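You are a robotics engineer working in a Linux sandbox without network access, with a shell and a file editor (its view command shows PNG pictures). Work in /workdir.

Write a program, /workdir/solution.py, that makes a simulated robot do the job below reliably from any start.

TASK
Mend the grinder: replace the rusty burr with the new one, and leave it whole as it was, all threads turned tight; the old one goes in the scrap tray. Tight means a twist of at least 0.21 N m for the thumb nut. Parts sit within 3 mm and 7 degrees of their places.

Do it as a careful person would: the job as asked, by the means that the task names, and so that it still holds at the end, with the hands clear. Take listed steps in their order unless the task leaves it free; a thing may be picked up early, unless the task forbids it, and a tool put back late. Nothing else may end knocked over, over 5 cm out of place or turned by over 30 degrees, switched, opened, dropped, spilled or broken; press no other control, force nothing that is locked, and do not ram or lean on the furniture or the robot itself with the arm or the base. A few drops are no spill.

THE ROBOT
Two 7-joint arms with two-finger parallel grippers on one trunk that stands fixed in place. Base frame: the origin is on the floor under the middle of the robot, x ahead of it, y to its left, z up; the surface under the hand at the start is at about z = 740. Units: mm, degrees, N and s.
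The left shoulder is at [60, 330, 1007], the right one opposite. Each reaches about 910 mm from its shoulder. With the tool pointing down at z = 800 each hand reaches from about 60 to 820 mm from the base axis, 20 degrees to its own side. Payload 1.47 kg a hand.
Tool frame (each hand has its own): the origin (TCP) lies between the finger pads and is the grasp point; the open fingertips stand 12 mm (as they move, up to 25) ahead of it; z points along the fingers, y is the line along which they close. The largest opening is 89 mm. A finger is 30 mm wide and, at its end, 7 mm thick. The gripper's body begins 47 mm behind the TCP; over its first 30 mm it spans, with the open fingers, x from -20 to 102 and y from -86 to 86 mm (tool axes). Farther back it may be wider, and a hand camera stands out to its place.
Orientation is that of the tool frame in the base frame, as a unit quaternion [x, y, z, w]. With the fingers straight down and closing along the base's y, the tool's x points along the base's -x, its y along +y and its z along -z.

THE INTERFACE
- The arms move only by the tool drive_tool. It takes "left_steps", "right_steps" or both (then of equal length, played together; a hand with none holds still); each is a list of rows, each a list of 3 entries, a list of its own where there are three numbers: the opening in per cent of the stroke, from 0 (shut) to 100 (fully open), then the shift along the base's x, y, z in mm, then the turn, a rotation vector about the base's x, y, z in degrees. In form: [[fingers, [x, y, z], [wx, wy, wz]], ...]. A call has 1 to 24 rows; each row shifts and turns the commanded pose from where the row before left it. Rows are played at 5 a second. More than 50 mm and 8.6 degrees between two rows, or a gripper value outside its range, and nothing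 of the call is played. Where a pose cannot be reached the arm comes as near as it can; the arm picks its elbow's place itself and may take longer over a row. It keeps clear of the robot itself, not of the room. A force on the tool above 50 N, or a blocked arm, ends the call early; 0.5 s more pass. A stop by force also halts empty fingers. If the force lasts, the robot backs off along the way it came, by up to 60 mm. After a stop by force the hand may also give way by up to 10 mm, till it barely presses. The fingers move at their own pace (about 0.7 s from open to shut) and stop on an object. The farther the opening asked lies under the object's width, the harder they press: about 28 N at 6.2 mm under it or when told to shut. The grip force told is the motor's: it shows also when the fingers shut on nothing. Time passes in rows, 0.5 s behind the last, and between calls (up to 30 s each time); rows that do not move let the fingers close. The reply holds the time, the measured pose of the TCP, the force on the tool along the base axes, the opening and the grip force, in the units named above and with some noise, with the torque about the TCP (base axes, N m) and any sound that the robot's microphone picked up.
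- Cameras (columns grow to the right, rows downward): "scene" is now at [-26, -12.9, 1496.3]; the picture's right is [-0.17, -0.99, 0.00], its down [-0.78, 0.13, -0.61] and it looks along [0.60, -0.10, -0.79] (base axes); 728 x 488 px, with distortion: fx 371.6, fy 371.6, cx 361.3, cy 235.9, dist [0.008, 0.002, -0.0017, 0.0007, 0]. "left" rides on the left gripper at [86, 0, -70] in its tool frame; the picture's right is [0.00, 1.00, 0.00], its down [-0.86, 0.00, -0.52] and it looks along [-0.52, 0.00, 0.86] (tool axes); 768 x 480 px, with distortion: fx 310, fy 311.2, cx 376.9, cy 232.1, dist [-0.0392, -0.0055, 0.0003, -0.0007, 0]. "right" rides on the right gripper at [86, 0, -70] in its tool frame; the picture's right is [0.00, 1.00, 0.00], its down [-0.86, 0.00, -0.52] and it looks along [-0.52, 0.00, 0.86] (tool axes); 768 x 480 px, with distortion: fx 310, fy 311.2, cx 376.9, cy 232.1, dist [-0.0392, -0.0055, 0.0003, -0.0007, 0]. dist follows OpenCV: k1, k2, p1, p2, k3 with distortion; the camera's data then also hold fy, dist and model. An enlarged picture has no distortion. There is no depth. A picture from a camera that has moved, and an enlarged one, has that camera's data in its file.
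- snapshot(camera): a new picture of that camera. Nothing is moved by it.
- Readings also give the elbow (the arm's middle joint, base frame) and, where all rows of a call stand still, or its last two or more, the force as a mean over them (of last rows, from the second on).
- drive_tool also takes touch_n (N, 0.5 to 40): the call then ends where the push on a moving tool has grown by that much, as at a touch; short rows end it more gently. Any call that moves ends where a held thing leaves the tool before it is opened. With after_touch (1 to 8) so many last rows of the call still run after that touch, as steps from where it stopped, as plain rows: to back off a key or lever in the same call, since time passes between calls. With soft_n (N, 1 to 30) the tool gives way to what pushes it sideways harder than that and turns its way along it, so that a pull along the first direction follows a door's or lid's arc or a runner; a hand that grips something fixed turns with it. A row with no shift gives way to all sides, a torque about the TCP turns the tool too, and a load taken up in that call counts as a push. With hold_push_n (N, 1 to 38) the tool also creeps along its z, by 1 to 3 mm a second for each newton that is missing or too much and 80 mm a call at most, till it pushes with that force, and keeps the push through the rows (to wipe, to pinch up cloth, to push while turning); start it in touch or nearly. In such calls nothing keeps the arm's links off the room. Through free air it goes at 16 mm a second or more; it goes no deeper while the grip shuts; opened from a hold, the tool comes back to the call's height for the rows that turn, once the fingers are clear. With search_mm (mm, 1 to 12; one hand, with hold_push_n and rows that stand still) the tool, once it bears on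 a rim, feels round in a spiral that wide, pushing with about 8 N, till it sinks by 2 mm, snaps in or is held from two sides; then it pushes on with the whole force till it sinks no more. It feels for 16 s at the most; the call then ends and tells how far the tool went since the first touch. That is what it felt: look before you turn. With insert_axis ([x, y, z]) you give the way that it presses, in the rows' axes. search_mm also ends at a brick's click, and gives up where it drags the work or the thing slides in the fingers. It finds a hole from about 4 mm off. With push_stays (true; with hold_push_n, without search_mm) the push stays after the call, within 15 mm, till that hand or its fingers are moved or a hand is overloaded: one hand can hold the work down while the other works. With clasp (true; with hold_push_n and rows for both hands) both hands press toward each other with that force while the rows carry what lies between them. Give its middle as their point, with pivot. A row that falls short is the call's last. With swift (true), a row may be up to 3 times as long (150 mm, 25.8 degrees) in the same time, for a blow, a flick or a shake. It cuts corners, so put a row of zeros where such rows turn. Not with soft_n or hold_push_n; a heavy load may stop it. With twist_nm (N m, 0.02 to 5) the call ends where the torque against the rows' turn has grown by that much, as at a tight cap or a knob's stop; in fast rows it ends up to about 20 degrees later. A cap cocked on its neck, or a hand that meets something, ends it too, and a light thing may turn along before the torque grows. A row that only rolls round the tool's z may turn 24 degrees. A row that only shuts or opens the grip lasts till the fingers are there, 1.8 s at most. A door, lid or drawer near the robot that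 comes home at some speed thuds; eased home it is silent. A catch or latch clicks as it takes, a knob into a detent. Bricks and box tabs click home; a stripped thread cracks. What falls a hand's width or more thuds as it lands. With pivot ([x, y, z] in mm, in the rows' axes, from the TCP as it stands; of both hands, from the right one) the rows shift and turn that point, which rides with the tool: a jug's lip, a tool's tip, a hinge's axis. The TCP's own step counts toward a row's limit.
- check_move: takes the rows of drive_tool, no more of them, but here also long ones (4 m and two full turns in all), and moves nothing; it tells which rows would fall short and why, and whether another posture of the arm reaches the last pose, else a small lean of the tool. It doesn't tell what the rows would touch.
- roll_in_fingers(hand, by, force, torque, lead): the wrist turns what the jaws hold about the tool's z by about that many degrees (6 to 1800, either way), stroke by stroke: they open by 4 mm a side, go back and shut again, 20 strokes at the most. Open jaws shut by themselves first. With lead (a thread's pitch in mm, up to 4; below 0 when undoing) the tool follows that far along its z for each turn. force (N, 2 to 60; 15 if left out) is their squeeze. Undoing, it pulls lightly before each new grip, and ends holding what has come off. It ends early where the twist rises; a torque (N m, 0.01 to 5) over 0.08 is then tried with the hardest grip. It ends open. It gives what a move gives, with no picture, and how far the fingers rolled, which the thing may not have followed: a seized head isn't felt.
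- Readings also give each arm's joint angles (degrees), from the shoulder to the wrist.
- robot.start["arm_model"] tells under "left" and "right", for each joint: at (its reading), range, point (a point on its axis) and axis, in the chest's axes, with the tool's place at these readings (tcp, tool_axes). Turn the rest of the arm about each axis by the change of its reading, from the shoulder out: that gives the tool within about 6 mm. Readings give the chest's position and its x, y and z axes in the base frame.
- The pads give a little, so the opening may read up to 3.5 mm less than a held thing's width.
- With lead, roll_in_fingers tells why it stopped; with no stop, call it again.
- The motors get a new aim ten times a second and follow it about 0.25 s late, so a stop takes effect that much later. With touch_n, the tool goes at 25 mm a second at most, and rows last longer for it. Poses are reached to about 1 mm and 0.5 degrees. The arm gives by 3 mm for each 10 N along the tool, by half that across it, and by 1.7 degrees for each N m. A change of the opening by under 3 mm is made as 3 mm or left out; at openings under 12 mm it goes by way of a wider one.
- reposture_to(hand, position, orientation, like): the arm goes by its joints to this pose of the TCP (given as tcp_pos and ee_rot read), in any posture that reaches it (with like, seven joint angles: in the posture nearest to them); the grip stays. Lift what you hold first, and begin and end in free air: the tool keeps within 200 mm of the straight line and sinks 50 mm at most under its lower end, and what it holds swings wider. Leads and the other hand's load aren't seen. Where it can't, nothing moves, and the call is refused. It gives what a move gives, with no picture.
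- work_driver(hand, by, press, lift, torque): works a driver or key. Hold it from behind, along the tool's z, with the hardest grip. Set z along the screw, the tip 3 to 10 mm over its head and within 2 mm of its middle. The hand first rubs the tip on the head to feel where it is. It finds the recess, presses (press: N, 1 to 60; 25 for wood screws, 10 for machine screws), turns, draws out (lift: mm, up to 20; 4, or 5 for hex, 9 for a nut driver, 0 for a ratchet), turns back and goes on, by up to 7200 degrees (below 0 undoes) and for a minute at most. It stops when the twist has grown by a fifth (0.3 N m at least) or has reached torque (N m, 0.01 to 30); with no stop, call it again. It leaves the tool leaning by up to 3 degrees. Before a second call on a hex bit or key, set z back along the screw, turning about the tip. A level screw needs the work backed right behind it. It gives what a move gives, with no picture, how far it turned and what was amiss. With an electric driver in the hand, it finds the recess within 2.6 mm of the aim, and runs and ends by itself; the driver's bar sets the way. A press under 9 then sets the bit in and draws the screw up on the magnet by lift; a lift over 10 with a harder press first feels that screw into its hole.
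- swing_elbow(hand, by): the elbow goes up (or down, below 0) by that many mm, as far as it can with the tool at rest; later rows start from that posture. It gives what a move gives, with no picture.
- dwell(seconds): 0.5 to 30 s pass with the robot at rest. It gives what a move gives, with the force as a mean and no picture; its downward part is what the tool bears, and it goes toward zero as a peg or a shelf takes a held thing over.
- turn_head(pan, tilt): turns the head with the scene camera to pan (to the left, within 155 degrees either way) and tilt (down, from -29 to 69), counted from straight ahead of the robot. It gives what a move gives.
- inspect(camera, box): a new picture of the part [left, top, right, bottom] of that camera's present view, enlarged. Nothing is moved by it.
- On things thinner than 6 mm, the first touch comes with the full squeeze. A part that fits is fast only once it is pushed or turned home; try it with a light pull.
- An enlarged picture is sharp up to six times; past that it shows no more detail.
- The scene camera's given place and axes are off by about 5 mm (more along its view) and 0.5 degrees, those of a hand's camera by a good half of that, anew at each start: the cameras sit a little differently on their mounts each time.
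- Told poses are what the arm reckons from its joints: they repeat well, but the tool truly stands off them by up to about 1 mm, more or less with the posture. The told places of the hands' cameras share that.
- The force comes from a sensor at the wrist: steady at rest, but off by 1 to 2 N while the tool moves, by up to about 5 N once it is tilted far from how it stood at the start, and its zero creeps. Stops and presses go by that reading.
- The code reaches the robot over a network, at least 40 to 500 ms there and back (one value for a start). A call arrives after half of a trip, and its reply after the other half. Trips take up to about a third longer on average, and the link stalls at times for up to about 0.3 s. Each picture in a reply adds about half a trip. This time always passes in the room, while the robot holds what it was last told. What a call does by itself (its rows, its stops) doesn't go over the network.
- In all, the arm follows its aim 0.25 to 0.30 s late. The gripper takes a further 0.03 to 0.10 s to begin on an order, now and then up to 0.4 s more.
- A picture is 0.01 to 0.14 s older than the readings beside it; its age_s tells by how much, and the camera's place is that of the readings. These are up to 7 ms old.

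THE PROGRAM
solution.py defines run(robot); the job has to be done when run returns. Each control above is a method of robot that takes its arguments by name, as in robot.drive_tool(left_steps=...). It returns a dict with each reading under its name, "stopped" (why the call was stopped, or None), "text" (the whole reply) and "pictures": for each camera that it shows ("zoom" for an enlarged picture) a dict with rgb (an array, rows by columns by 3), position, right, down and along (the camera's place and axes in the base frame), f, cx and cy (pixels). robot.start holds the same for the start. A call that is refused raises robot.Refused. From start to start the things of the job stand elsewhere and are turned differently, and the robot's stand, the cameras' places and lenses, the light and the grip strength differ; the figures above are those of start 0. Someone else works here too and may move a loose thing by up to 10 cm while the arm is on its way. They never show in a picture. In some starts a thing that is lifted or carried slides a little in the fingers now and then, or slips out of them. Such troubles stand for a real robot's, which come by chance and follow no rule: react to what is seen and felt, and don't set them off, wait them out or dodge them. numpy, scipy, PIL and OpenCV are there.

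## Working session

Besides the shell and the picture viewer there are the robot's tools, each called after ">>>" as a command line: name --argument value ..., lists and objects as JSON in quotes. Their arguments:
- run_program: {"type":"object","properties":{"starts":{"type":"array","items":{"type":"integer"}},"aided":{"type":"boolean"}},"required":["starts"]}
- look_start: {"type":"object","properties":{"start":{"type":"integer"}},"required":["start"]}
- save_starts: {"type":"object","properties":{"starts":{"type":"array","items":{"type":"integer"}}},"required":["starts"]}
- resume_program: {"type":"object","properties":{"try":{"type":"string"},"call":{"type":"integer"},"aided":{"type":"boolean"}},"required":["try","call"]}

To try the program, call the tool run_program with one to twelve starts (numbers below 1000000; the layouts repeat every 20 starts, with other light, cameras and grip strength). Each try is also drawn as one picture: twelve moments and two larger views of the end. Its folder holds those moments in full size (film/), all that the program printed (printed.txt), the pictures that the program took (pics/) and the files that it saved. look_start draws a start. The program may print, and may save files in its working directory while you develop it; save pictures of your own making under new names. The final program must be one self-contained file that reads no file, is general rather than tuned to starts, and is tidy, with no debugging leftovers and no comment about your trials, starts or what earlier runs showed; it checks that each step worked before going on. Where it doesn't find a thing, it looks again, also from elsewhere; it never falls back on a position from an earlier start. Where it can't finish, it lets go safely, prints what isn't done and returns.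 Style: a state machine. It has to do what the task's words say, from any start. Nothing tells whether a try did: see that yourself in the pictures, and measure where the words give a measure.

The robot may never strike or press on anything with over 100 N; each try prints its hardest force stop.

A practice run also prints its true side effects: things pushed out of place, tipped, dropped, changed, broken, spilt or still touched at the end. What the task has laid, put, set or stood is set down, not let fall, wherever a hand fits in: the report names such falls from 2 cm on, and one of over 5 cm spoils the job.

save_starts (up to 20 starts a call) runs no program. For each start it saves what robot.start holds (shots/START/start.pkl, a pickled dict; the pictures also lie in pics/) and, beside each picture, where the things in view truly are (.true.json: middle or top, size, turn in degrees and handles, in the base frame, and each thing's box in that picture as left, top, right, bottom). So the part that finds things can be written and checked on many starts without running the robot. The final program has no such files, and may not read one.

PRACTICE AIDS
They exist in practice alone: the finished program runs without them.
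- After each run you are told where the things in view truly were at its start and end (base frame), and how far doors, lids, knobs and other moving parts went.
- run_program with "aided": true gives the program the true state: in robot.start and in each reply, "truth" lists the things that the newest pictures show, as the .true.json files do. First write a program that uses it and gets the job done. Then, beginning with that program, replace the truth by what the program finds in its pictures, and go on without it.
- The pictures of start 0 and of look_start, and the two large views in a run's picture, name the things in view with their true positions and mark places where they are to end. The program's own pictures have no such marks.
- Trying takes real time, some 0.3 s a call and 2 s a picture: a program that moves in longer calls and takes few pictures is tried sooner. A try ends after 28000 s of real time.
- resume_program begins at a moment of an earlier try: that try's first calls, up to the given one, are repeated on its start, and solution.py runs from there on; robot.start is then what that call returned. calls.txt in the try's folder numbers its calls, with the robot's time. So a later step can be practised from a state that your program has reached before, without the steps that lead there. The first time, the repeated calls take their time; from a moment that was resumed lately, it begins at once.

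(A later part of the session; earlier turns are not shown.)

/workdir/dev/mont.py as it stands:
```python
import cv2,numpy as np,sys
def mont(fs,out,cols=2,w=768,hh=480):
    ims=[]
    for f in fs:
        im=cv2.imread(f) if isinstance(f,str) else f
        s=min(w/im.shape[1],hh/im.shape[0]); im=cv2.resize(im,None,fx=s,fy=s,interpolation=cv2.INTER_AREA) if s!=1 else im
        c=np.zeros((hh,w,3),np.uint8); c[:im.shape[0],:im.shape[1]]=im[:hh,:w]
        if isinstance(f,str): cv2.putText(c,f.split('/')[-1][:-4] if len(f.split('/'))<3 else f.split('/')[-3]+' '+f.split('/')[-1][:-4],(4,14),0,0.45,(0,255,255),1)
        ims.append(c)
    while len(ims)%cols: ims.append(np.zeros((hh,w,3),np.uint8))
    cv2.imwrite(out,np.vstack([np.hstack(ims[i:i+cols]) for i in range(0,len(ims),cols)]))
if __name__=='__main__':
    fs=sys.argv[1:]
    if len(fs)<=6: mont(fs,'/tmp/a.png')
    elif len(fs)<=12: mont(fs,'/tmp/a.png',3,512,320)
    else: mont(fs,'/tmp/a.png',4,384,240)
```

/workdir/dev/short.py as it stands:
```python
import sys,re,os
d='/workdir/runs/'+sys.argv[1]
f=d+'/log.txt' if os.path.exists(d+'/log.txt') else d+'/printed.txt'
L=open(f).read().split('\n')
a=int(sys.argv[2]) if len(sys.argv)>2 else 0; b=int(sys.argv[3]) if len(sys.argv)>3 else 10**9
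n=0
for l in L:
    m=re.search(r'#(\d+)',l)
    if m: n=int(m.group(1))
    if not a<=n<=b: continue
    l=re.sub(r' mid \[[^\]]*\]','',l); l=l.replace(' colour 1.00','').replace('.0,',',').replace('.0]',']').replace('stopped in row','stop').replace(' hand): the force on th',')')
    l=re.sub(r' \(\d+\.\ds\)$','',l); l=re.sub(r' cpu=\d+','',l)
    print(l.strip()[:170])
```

View /tmp/a.png

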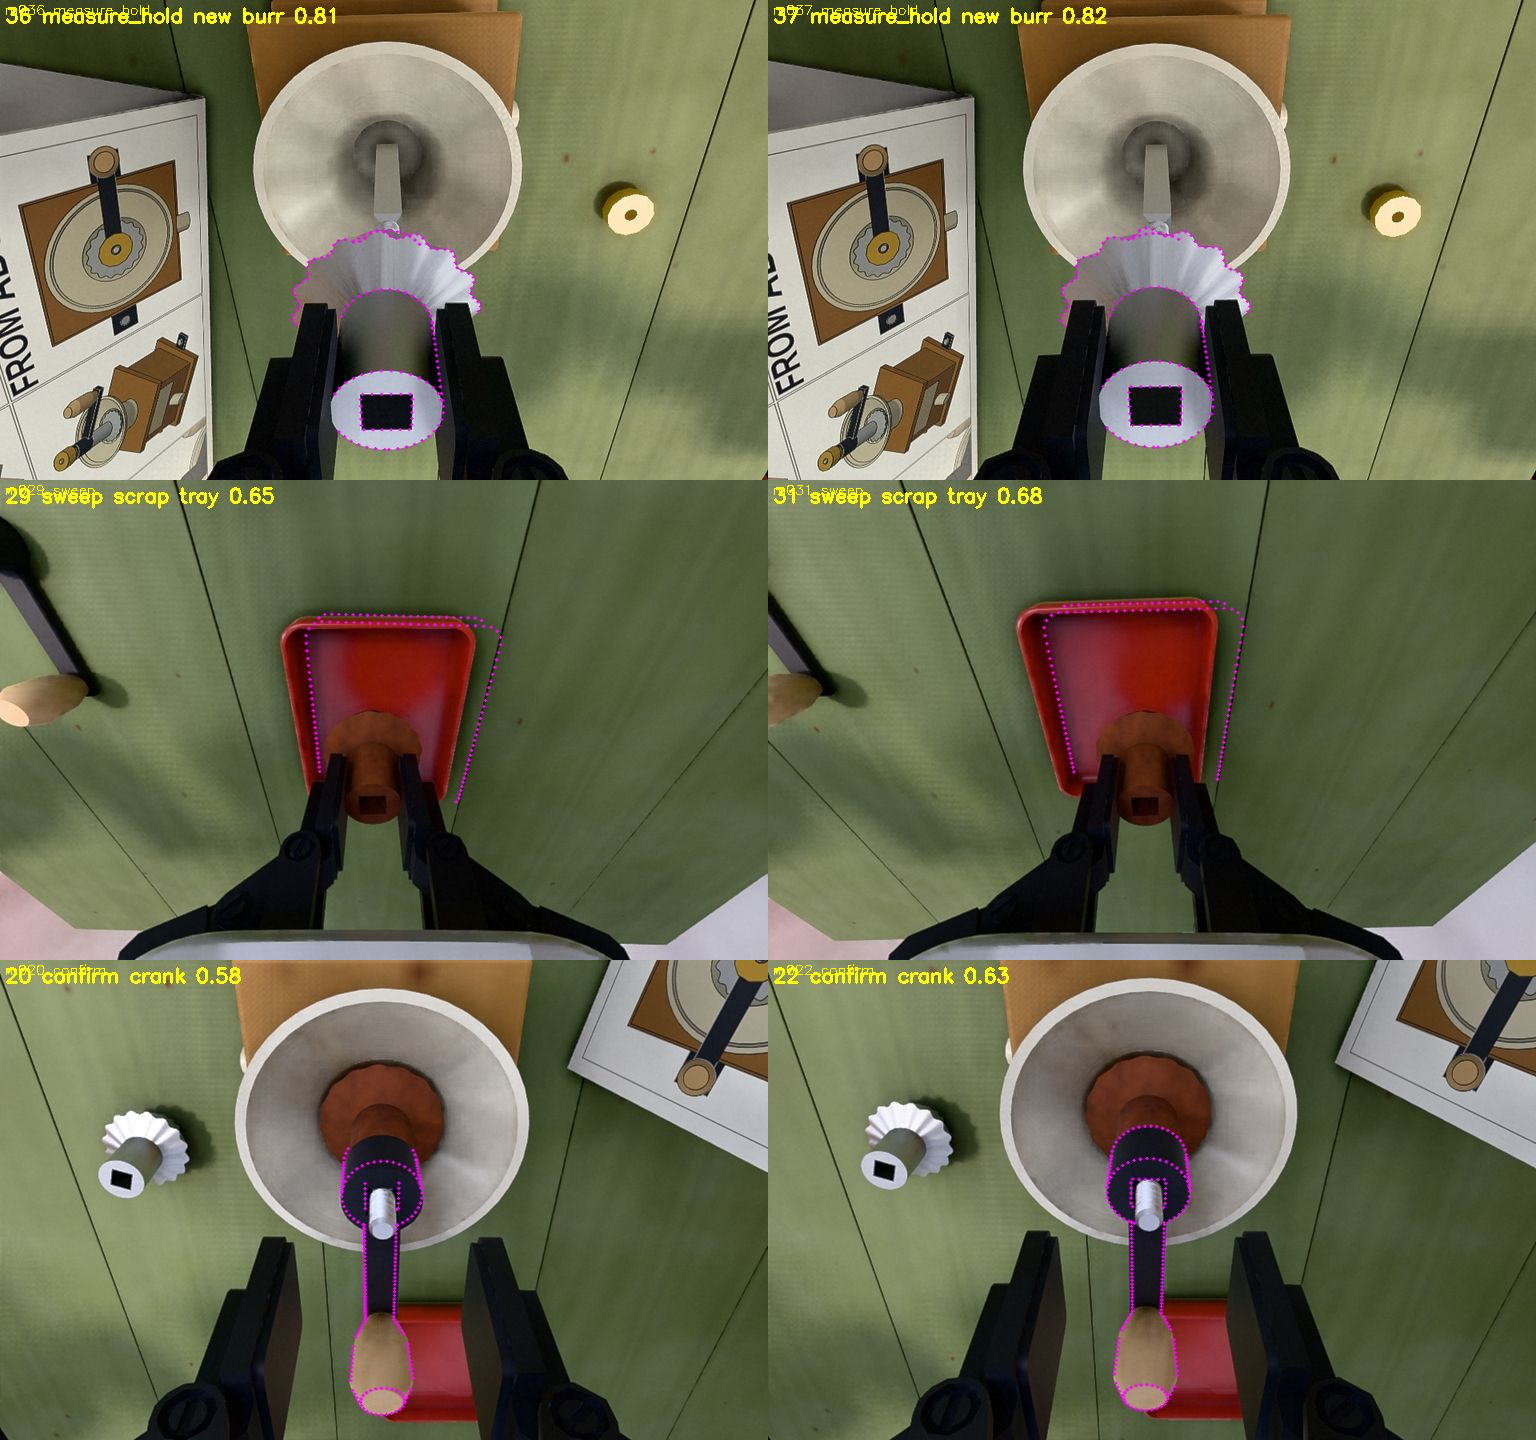

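```bash
cd /workdir && python dev/short.py 017_start6 0 60 | cut -c1-140 | head -32; python dev/short.py 017_start4 0 135 | grep -v "^#.*stop" | cut -c1-140 | awk 'NR<=12 || NR>22' | head -50; cd runs; python ../dev/mont.py 017_start5/m005_read_stack.jpg 017_start6/m005_read_stack.jpg 017_start4/m005_read_stack.jpg; python - <<'EOF'
import cv2,numpy as np
cv2.imwrite('/tmp/a.png',cv2.resize(np.vstack([cv2.imread(f'/workdir/runs/017_start{k}/m005_read_stack.jpg') for k in (5,6,4)]),None,fx=.7,fy=.7,interpolation=cv2.INTER_AREA))
EOF
```

```text
SURVEY #0 t=0 left None None
m000 #4 sweep grinder 0.69 [565.5 39.3 740.5 yaw -0.4 tilt 0]
m001 #4 sweep leaflet 0.86 [758.2 196.4 740.2 yaw 3.0 tilt 0]
m002 #4 sweep scrap tray 0.65 [469.7 -134.7 739.9 yaw -84.9 tilt 0] TRUE [475, -134, 751] yaw -85.0 tilt 0
CALIBRATE #4 t=6 left None None
m003 #10 align_camera hopper 0.35 [573.8 33.0 740.0 yaw -0.4 tilt 0]
m004 #10 align_camera hopper 0.43 [569.0 43.6 740.0 yaw -0.4 tilt 0]
m005 #10 read_stack crank 0.55 [569.5 39.0 875.8 yaw -90.2 tilt 0.2] TRUE [570, 2, 897] yaw -90.0 tilt 0
m006 #10 read_stack thumb nut 0.72 [569.5 39.0 895.4 yaw 0.0 tilt 0] TRUE [570, 40, 903] yaw -90.0 tilt 0
camera right [-3.26  1.98 -3.38] [-0.27 -0.06 -0.13] grinder [569.4   39.01 739.38] hopper 0.84
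#13 stop 16 (right hand): the force on  23 [569.6, 39, 937.1] F [-0.1, -0.2, 0.7] T [-0.02, 0.01, 0.01] gap 0.0 J7 -48.5
camera right [-3.28  1.02 -1.9 ] [-0.29 -0.06 -0.16] grinder [569.41  39.   741.1 ] hopper 0.84
m009 #21 align_camera hopper 0.41 [571.5 36.3 741.1 yaw -0.4 tilt 0]
m010 #21 align_camera hopper 0.44 [570.5 36.8 741.1 yaw -0.4 tilt 0]
camera left [ 0.1   0.7  -1.42] [ 0.02 -0.15  0.01] grinder [571.48  36.5  741.1 ] hopper 0.45
FIND #21 t=67 left new burr None
m012 #25 examine new burr 0.42 [645.5 172.5 741.0 yaw 8.2 tilt 1.9] TRUE [645, 174, 768] yaw -82.0 tilt 0
m013 #25 examine new burr 0.17 [670.5 153.5 753.3 yaw 141.3 tilt 62.2] TRUE [645, 174, 768] yaw -82.0 tilt 0
m014 #25 examine new burr 0.23 [642.3 149.3 773.3 yaw -97.0 tilt 112.3] TRUE [645, 174, 768] yaw -82.0 tilt 0
m015 #25 examine new burr 0.18 [645.1 168.6 797.1 yaw -151.5 tilt 179.8] TRUE [645, 174, 768] yaw -82.0 tilt 0
m016 #28 examine new burr 0.41 [644.3 172.8 741.0 yaw 7.9 tilt 1.5] TRUE [645, 174, 768] yaw -82.0 tilt 0
m017 #28 examine new burr 0.15 [658.7 142.3 753.3 yaw 117.1 tilt 62.2] TRUE [645, 174, 768] yaw -82.0 tilt 0
m018 #28 examine new burr 0.19 [633.4 188.1 773.0 yaw 109.9 tilt 111.5] TRUE [645, 174, 768] yaw -82.0 tilt 0
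m019 #28 examine new burr 0.22 [648.6 172.3 797.1 yaw -162.2 tilt 179.9] TRUE [645, 174, 768] yaw -82.0 tilt 0
m020 #31 examine new burr 0.42 [643.7 170.9 741.0 yaw 8.0 tilt 1.8] TRUE [645, 174, 768] yaw -82.0 tilt 0
m021 #31 examine new burr 0.16 [677.8 172.1 753.4 yaw -172.5 tilt 62.2] TRUE [645, 174, 768] yaw -82.0 tilt 0
m022 #31 examine new burr 0.19 [657.1 156.1 772.9 yaw -36.0 tilt 111.4] TRUE [645, 174, 768] yaw -82.0 tilt 0
m023 #31 examine new burr 0.17 [646.1 176.0 797.2 yaw -121.8 tilt 179.9] TRUE [645, 174, 768] yaw -82.0 tilt 0
TAKE #31 t=79 left thumb nut table
plan left from [571.  36. 926.] spin 75 lean 0 to [410.  90. 770.] spin 75 lean 0 goal [410.0 90.0 741.1 yaw -0.2 tilt 0] cost 0.4
hopper trim [-0.2   0.21 -0.  ]
m024 #35 confirm thumb nut 0.40 [570.7 37.8 893.9 yaw -0.0 tilt 0.3] TRUE [570, 40, 903] yaw -90.0 tilt 0
SURVEY #0 t=0 left None None
m000 #4 sweep grinder 0.44 [564.6 45.8 740.0 yaw -0.0 tilt 0]
m001 #4 sweep leaflet 0.82 [742.8 200.0 740.2 yaw -15.5 tilt 0]
m002 #4 sweep scrap tray 0.63 [487.0 -151.8 740.0 yaw -79.7 tilt 0] TRUE [489, -161, 751] yaw -80.0 tilt 0
CALIBRATE #4 t=6 left None None
m003 #10 align_camera hopper 0.35 [574.5 41.4 740.0 yaw -0.0 tilt 0]
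m004 #10 align_camera hopper 0.43 [571.3 38.0 740.0 yaw -0.0 tilt 0]
m005 #10 read_stack crank 0.50 [571.4 39.9 875.7 yaw -90.0 tilt 0.1] TRUE [570, 2, 897] yaw -90.0 tilt 0
m006 #10 read_stack thumb nut 0.64 [571.5 40.0 895.2 yaw 0.3 tilt 0] TRUE [570, 40, 903] yaw -90.0 tilt 0
camera right [ 3.64 -0.05 -3.39] [-0.32 -0.36 -0.21] grinder [571.51  39.95 740.12] hopper 0.81
camera right [ 3.91 -0.22 -3.24] [-0.34 -0.42 -0.23] grinder [571.51  39.94 740.3 ] hopper 0.81
m009 #21 align_camera hopper 0.86 [568.8 38.4 740.3 yaw -0.0 tilt 0]
m019 #28 examine new burr 0.21 [757.5 156.4 796.3 yaw -149.3 tilt 179.9] TRUE [520, 227, 768] yaw 56.0 tilt 0
m020 #31 examine new burr 0.18 [754.6 138.8 740.3 yaw 85.2 tilt 0.7] TRUE [520, 227, 768] yaw 56.0 tilt 0
m021 #31 examine new burr 0.43 [759.2 155.7 753.3 yaw 179.0 tilt 63.9] TRUE [520, 227, 768] yaw 56.0 tilt 0
m022 #31 examine new burr 0.39 [739.4 163.7 772.1 yaw 163.6 tilt 111.4] TRUE [520, 227, 768] yaw 56.0 tilt 0
m023 #31 examine new burr 0.20 [757.4 141.2 796.3 yaw -114.5 tilt 179.5] TRUE [520, 227, 768] yaw 56.0 tilt 0
TAKE #31 t=81 left thumb nut table
plan left from [570.  40. 925.] spin 75 lean 0 to [410.  90. 769.] spin 75 lean 0 goal [410.0 90.0 740.3 yaw -0.0 tilt 0] cost 0.4
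hopper trim [-0.24 -0.01  0.  ]
m024 #35 confirm thumb nut 0.83 [569.4 40.0 896.2 yaw 0.2 tilt 0.2] TRUE [570, 40, 903] yaw -90.0 tilt 0
hopper trim [0.32 0.49 0.  ]
m025 #38 confirm thumb nut 0.83 [569.7 40.5 896.0 yaw 0.3 tilt 0.1] TRUE [570, 40, 903] yaw -90.0 tilt 0
UNSCREW #38 t=91 left thumb nut table
LIFT #92 t=188 left thumb nut table
CARRY #93 t=190 left thumb nut table
m026 #94 measure_hold thumb nut 0.89 [568.9 41.2 944.1 yaw 0.5 tilt 0.1] TRUE [569, 41, 951] yaw -90.0 tilt 0
plan left from - to [410.  90. 769.] spin 134 lean 0 goal [410.0 90.0 740.3 yaw -120.0 tilt 0] cost 0.4
SET_DOWN #97 t=196 left thumb nut table
CHECK #102 t=203 left thumb nut table
m027 #103 confirm thumb nut 0.94 [409.1 89.7 740.6 yaw -120.5 tilt 0.3] TRUE [409, 89, 747] yaw 150.0 tilt 0
TAKE #103 t=203 left crank table
plan left from [570.  41. 905.] spin 90 lean 0 to [390. 267. 769.] spin 90 lean 0 goal [390.0 267.3 740.3 yaw -90.0 tilt 0] cost 0.0
hopper trim [-0.28 -0.1   0.  ]
m028 #108 confirm crank 0.59 [568.8 40.9 875.3 yaw -90.1 tilt 2] TRUE [570, 2, 896] yaw -90.0 tilt 3
hopper trim [0.18 0.15 0.  ]
m029 #110 confirm crank 0.62 [569.4 42.0 874.7 yaw -90.5 tilt 1.4] TRUE [570, 2, 896] yaw -90.0 tilt 3
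LIFT #112 t=213 left crank table
CARRY #113 t=216 left crank table
m030 #114 measure_hold crank 0.63 [569.9 42.2 925.1 yaw -90.2 tilt 2.6] TRUE [570, 2, 946] yaw -90.0 tilt 3
plan left from - to [389. 267. 770.] spin 90 lean 3 goal [390.0 267.3 740.3 yaw -90.0 tilt 0] cost 0.0
SET_DOWN #116 t=221 left crank table
CHECK #121 t=228 left crank table
m031 #122 confirm crank 0.77 [390.7 267.1 739.5 yaw -89.5 tilt 1.9] TRUE [392, 229, 761] yaw -89.0 tilt 0
TAKE #122 t=228 left rusty burr tray
plan right from [570.  41. 881.] spin -90 lean 0 to [ 492. -158.  805.] spin -90 lean 0 goal [492.0 -157.6 744.3 yaw -90.0 tilt 0] cost 0.0
hopper trim [ 0.91 -0.59  0.  ]
m032 #129 confirm rusty burr 0.60 [571.2 40.1 820.2 yaw -90.2 tilt 0.5] TRUE [570, 40, 848] yaw -90.0 tilt 0
hopper trim [ 0.87 -0.26  0.  ]
m033 #132 confirm rusty burr 0.74 [571.4 39.8 819.9 yaw -90.0 tilt 0.3] TRUE [570, 40, 848] yaw -90.0 tilt 0
```

View /tmp/a.png

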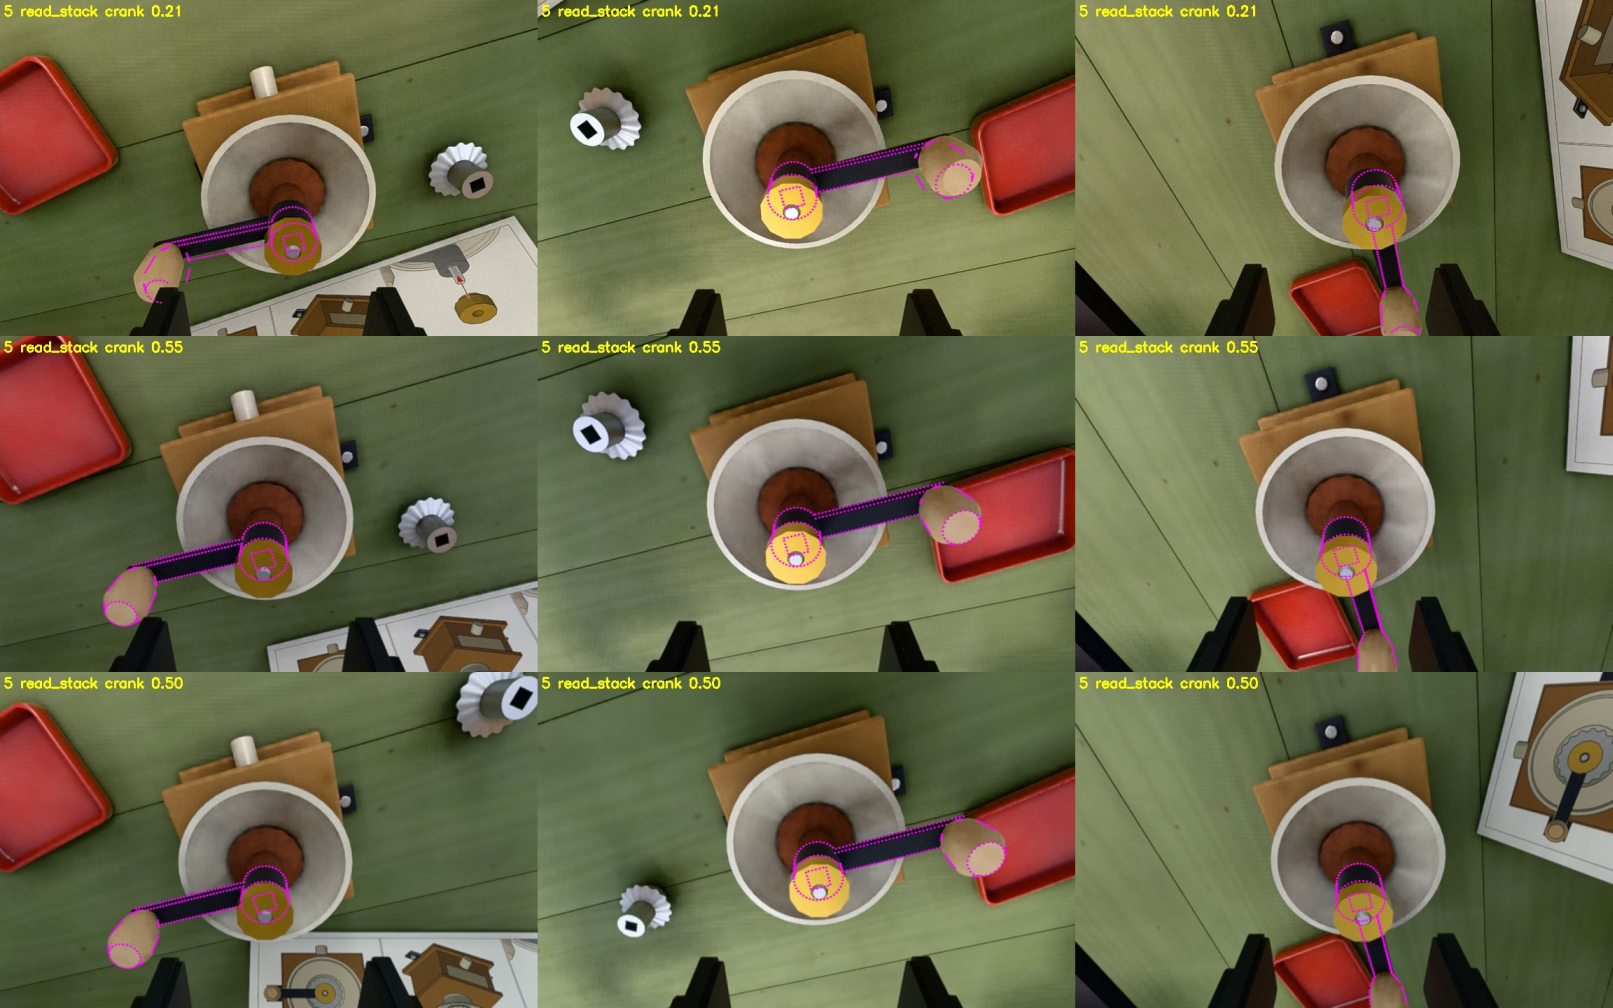

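```bash
cd /workdir && python dev/short.py 017_start4 132 160 | cut -c1-150 | head -24; python dev/short.py 017_start1 100 152 | cut -c1-150 | head -36; python dev/mont.py runs/017_start1/film/$(ls runs/017_start1/film | tail -1) runs/017_start1/m000_sweep.jpg runs/017_start4/m021_examine.jpg runs/017_start1/m047_confirm.jpg; ls runs/017_start1/film
```

```text
m033 #132 confirm rusty burr 0.74 [571.4 39.8 819.9 yaw -90.0 tilt 0.3] TRUE [570, 40, 848] yaw -90.0 tilt 0
LIFT #133 t=244 right rusty burr tray
#134 stop 11 (right hand): the held thin 21 [570.4, 41.3, 926.2] F [0.3, 0.5, -2.9] T [0.03, -0.02, 0.01] gap 7.6 J7 -64.8
The rusty burr slipped out of the fingers.
RECOVER #134 t=247 right rusty burr tray
m034 #148 search_hopper rusty burr 0.40 [571.3 40.2 821.1 yaw -84.0 tilt 0.1] TRUE [570, 40, 848] yaw -90.0 tilt 0
m035 #148 search_hopper rusty burr 0.19 [560.0 51.3 905.9 yaw -178.2 tilt 157.9] TRUE [570, 40, 848] yaw -90.0 tilt 0
FIND #148 t=270 right rusty burr None
m036 #152 examine rusty burr 0.17 [456.4 -118.4 740.3 yaw 17.4 tilt 0.4] TRUE [570, 40, 848] yaw -90.0 tilt 0
m037 #152 examine rusty burr 0.22 [470.6 -215.6 751.7 yaw 94.6 tilt 61.9] TRUE [570, 40, 848] yaw -90.0 tilt 0
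m038 #152 examine rusty burr 0.16 [523.4 -143.5 772.4 yaw 1.1 tilt 111.9] TRUE [570, 40, 848] yaw -90.0 tilt 0
m039 #152 examine rusty burr 0.14 [505.2 -107.2 796.3 yaw -95.8 tilt 179.8] TRUE [570, 40, 848] yaw -90.0 tilt 0
m040 #155 examine rusty burr 0.17 [512.8 -115.7 740.3 yaw 24.3 tilt 0.2] TRUE [570, 40, 848] yaw -90.0 tilt 0
m041 #155 examine rusty burr 0.18 [469.7 -187.9 751.5 yaw -169.9 tilt 61.4] TRUE [570, 40, 848] yaw -90.0 tilt 0
m042 #155 examine rusty burr 0.18 [522.6 -97.7 772.4 yaw 60.7 tilt 112] TRUE [570, 40, 848] yaw -90.0 tilt 0
m043 #155 examine rusty burr 0.15 [516.5 -117.0 796.3 yaw -178.2 tilt 179.9] TRUE [570, 40, 848] yaw -90.0 tilt 0
m044 #158 examine rusty burr 0.13 [524.3 -180.5 740.3 yaw 24.6 tilt 0.3] TRUE [570, 40, 848] yaw -90.0 tilt 0
m045 #158 examine rusty burr 0.20 [481.5 -200.7 751.9 yaw -72.9 tilt 62.4] TRUE [570, 40, 848] yaw -90.0 tilt 0
m046 #158 examine rusty burr 0.21 [534.1 -228.2 772.5 yaw -76.6 tilt 112.4] TRUE [570, 40, 848] yaw -90.0 tilt 0
m047 #158 examine rusty burr 0.04 [498.7 -238.0 796.3 yaw -130.1 tilt 179.9] colour 0.19 TRUE [570, 40, 848] yaw -90.0 tilt 0
m028 #104 confirm crank 0.67 [570.8 41.1 876.2 yaw -89.6 tilt 2.2] TRUE [570, 2, 896] yaw -90.0 tilt 3
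hopper trim [ 0.51 -0.16  0.  ]
m029 #107 confirm crank 0.64 [570.9 40.9 876.3 yaw -89.5 tilt 1.3] TRUE [570, 2, 896] yaw -90.0 tilt 3
LIFT #108 t=210 left crank table
CARRY #109 t=213 left crank table
m030 #110 measure_hold crank 0.70 [572.1 42.1 924.8 yaw -90.1 tilt 3.4] TRUE [570, 2, 943] yaw -90.0 tilt 3
plan left from - to [370. -12. 769.] spin 91 lean 4 goal [370.0 -12.7 740.6 yaw -89.9 tilt 0] cost 0.0
SET_DOWN #112 t=218 left crank table
#114 stop 7 (left) 10 [370.7, -12.1, 768.8] F [-0.2, 0.5, -0.1] T [-0.02, -0.03, 0.02] gap 26.0 J7 -61.9
CHECK #117 t=225 left crank table
m031 #118 confirm crank 0.70 [370.6 -13.2 740.3 yaw -91.4 tilt 0.3] TRUE [370, -51, 761] yaw -90.0 tilt 0
TAKE #118 t=225 left rusty burr tray
plan right from [571.  41. 881.] spin -90 lean 0 to [ 539. -191.  805.] spin -90 lean 0 goal [538.6 -190.7 744.6 yaw -90.0 tilt 0] cost 0.0
hopper trim [0. 0. 0.]
m032 #125 confirm rusty burr 0.59 [569.8 39.6 824.0 yaw -89.9 tilt 0.4] TRUE [570, 40, 848] yaw -90.0 tilt 0
hopper trim [0. 0. 0.]
m033 #128 confirm rusty burr 0.63 [570.9 39.9 821.1 yaw -90.0 tilt 1.1] TRUE [570, 40, 848] yaw -90.0 tilt 0
LIFT #130 t=243 right rusty burr tray
CARRY #131 t=248 right rusty burr tray
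m034 #132 measure_hold rusty burr 0.28 [569.5 52.8 924.6 yaw -94.7 tilt 12.7] TRUE [571, 40, 934] yaw -90.0 tilt 0
plan right from - to [ 539. -188.  806.] spin -90 lean 1 goal [538.6 -190.7 744.6 yaw -90.0 tilt 0] cost 0.0
m035 #135 sweep scrap tray 0.21 [537.8 -175.3 740.6 yaw 27.9 tilt 0] TRUE [543, -192, 751] yaw -61.0 tilt 0
CARRY #135 t=253 right rusty burr table
m036 #136 measure_hold rusty burr 0.18 [537.6 -191.6 771.5 yaw -81.8 tilt 4.7] TRUE [538, -161, 812] yaw 117.0 tilt 109
plan right from - to [ 490. -128.  802.] spin -89 lean 1 goal [490.0 -130.0 740.6 yaw -89.9 tilt 0] cost 0.0
SET_DOWN #138 t=261 right rusty burr table
CHECK #143 t=269 right rusty burr table
m037 #144 confirm rusty burr 0.18 [487.9 -121.4 732.9 yaw -93.5 tilt 0.4] TRUE [492, -108, 762] yaw 125.0 tilt 112
m038 #145 sweep scrap tray 0.43 [538.6 -186.5 741.1 yaw -60.9 tilt 0] TRUE [543, -192, 751] yaw -61.0 tilt 0
FIND #145 t=269 right rusty burr None
m039 #149 examine rusty burr 0.25 [490.8 -102.4 740.6 yaw 6.4 tilt 0.5] TRUE [492, -108, 762] yaw 125.0 tilt 112
m040 #149 examine rusty burr 0.26 [513.2 -125.9 752.2 yaw 145.7 tilt 62.3] TRUE [492, -108, 762] yaw 125.0 tilt 112
m041 #149 examine rusty burr 0.47 [491.8 -83.5 773.3 yaw 90.2 tilt 112.4] TRUE [492, -108, 762] yaw 125.0 tilt 112
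m042 #149 examine rusty burr 0.26 [492.5 -96.3 796.6 yaw -141.6 tilt 179.6] TRUE [492, -108, 762] yaw 125.0 tilt 112
m043 #152 examine rusty burr 0.24 [512.8 -121.7 740.6 yaw 83.6 tilt 0.3] TRUE [492, -108, 762] yaw 125.0 tilt 112
m044 #152 examine rusty burr 0.24 [474.6 -90.4 752.1 yaw -32.4 tilt 62.1] TRUE [492, -108, 762] yaw 125.0 tilt 112
00_0s.png
01_34s.png
02_56s.png
03_75s.png
04_92s.png
05_110s.png
06_139s.png
07_168s.png
08_199s.png
09_235s.png
10_275s.png
11_316s.png
```

View /tmp/a.png

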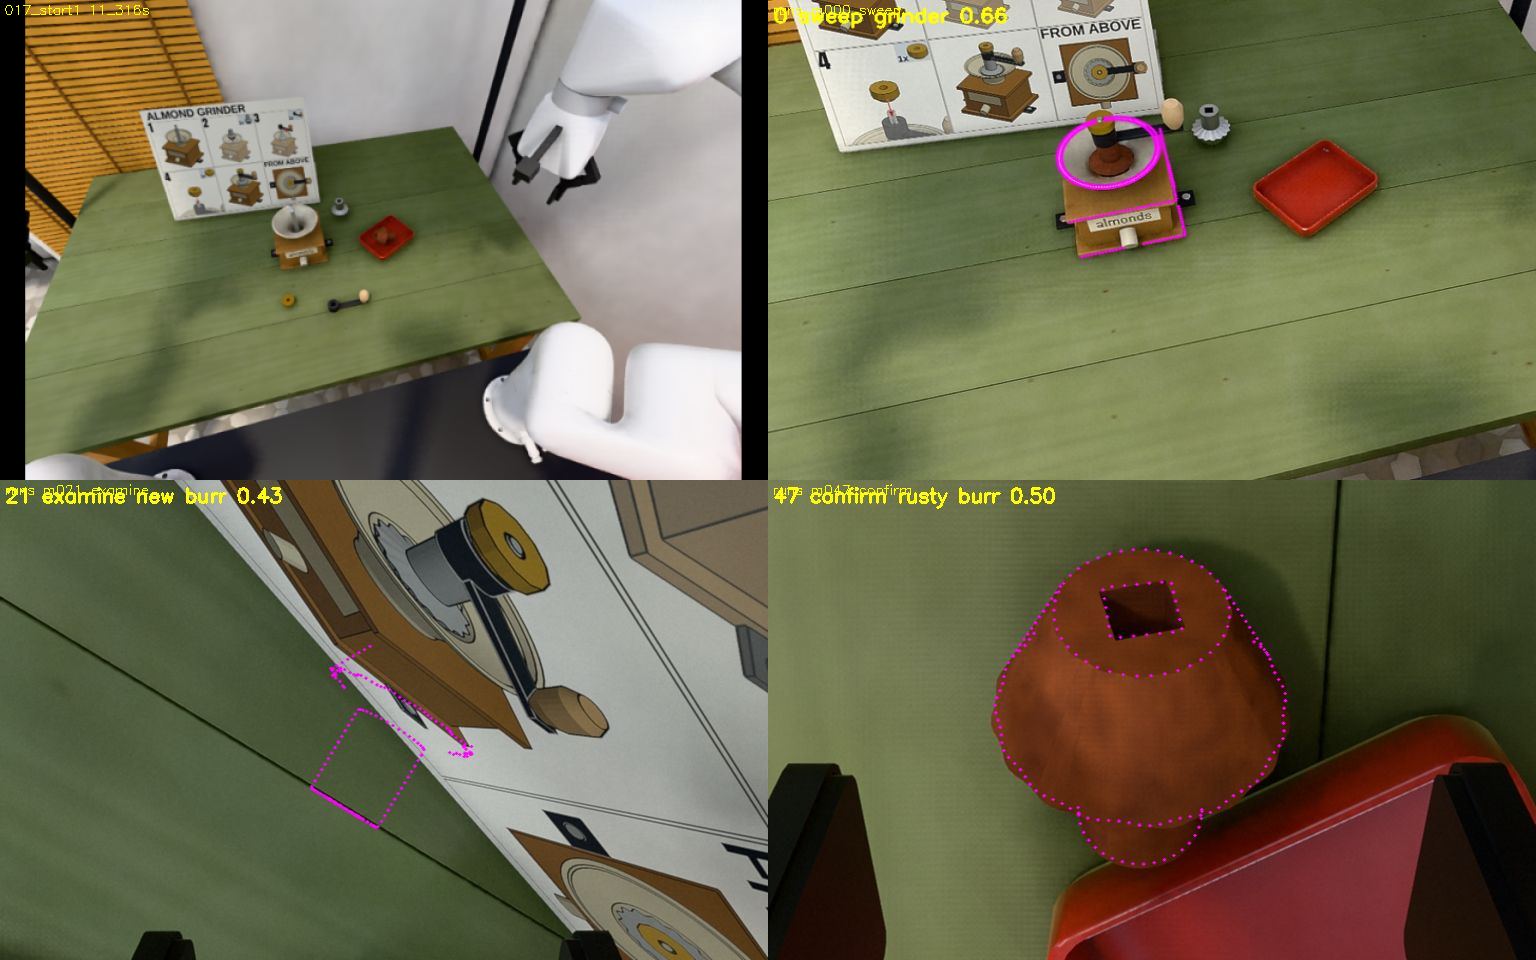

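```bash
cd /workdir && python dev/short.py 017_start1 0 36 | cut -c1-140 | head -30; python dev/short.py 017_start3 0 26 | grep "camera\|align"; ls shots | wc -l; ls shots/0 shots/0/pics
```

```text
SURVEY #0 t=0 left None None
m000 #4 sweep grinder 0.66 [570.9 47.0 739.8 yaw 1.1 tilt 0]
m001 #4 sweep leaflet 0.79 [748.4 184.6 739.9 yaw -4.1 tilt 0]
m002 #4 sweep scrap tray 0.55 [539.6 -183.5 740.0 yaw -61.9 tilt 0] TRUE [543, -192, 751] yaw -61.0 tilt 0
CALIBRATE #4 t=6 left None None
m003 #10 align_camera hopper 0.46 [568.0 39.4 740.0 yaw 1.1 tilt 0]
m004 #10 align_camera hopper 0.37 [569.5 36.3 740.0 yaw 1.1 tilt 0]
m005 #10 read_stack crank 0.54 [569.4 38.6 875.3 yaw -89.9 tilt 0.2] TRUE [570, 2, 897] yaw -90.0 tilt 0
m006 #10 read_stack thumb nut 0.66 [569.4 38.5 895.2 yaw -0.0 tilt 0] TRUE [570, 40, 903] yaw -90.0 tilt 0
camera right [ 1.45  0.45 -4.5 ] [ 0.06 -0.18 -0.13] grinder [569.54  38.56 739.99] hopper 0.83
#13 stop 17 (right hand): the force on  23 [570.3, 38.4, 936.6] F [-0.4, -0.2, 0.3] T [-0.02, 0.01, 0.01] gap 0.0 J7 -53.8
camera right [ 1.15 -0.2  -4.06] [-0.03 -0.11 -0.09] grinder [569.54  38.55 740.6 ] hopper 0.83
m009 #21 align_camera hopper 0.74 [571.9 40.2 740.6 yaw 1.1 tilt 0]
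m010 #21 align_camera hopper 0.88 [568.2 39.0 740.6 yaw 1.1 tilt 0]
camera left [-0.12  1.02  2.22] [-0.04  0.04  0.07] grinder [569.95  39.8  740.6 ] hopper 0.69
FIND #21 t=65 left new burr None
m012 #25 examine new burr 0.16 [774.1 230.8 740.6 yaw -0.5 tilt 0.4] TRUE [671, -85, 768] yaw 172.0 tilt 0
m013 #25 examine new burr 0.53 [738.6 201.7 752.9 yaw -23.7 tilt 62.4] TRUE [671, -85, 768] yaw 172.0 tilt 0
m014 #25 examine new burr 0.47 [758.2 218.5 773.5 yaw -3.6 tilt 113.8] TRUE [671, -85, 768] yaw 172.0 tilt 0
m015 #25 examine new burr 0.16 [759.5 203.2 796.6 yaw -125.3 tilt 179.9] TRUE [671, -85, 768] yaw 172.0 tilt 0
m016 #28 examine new burr 0.19 [774.9 224.9 740.6 yaw 38.0 tilt 0.2] TRUE [671, -85, 768] yaw 172.0 tilt 0
m017 #28 examine new burr 0.22 [807.4 208.0 752.8 yaw 173.4 tilt 62.1] TRUE [671, -85, 768] yaw 172.0 tilt 0
m018 #28 examine new burr 0.26 [752.3 223.8 772.6 yaw 173.4 tilt 111.8] TRUE [671, -85, 768] yaw 172.0 tilt 0
m019 #28 examine new burr 0.17 [775.1 221.0 796.6 yaw -121.1 tilt 179.7] TRUE [671, -85, 768] yaw 172.0 tilt 0
m020 #31 examine new burr 0.20 [768.8 202.8 740.6 yaw 76.4 tilt 0.4] TRUE [671, -85, 768] yaw 172.0 tilt 0
m021 #31 examine new burr 0.20 [761.1 235.6 752.9 yaw -175.6 tilt 62.1] TRUE [671, -85, 768] yaw 172.0 tilt 0
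m022 #31 examine new burr 0.50 [761.4 211.3 772.3 yaw -132.3 tilt 111.1] TRUE [671, -85, 768] yaw 172.0 tilt 0
m023 #31 examine new burr 0.14 [777.8 231.9 796.6 yaw -141.5 tilt 179.8] TRUE [671, -85, 768] yaw 172.0 tilt 0
TAKE #31 t=80 left thumb nut table
plan left from [570.  40. 925.] spin 75 lean 0 to [410.  90. 769.] spin 75 lean 0 goal [410.0 90.0 740.6 yaw 0.1 tilt 0] cost 0.4
m003 #10 align_camera hopper 0.87 [563.6 41.8 740.0 yaw -0.0 tilt 0]
m004 #10 align_camera hopper 0.37 [579.0 42.9 740.0 yaw -0.0 tilt 0]
camera right [-3.23 -5.68 -3.51] [0.07 0.09 0.06] grinder [571.14  42.78 739.84] hopper 0.49
camera right [-3.29 -6.02 -3.02] [0.06 0.11 0.07] grinder [571.14  42.78 740.4 ] hopper 0.49
m009 #21 align_camera hopper 0.49 [565.2 40.0 740.4 yaw -0.0 tilt 0]
m010 #21 align_camera hopper 0.54 [573.4 39.2 740.4 yaw -0.0 tilt 0]
camera left [ 1.19 -2.41 -4.95] [-0.01  0.03  0.05] grinder [569.45  38.9  740.4 ] hopper 0.86
20
shots/0:
pics
start.pkl

shots/0/pics:
000_left.json
000_left.png
000_left.true.json
000_right.json
000_right.png
000_right.true.json
000_scene.json
000_scene.png
000_scene.true.json
```

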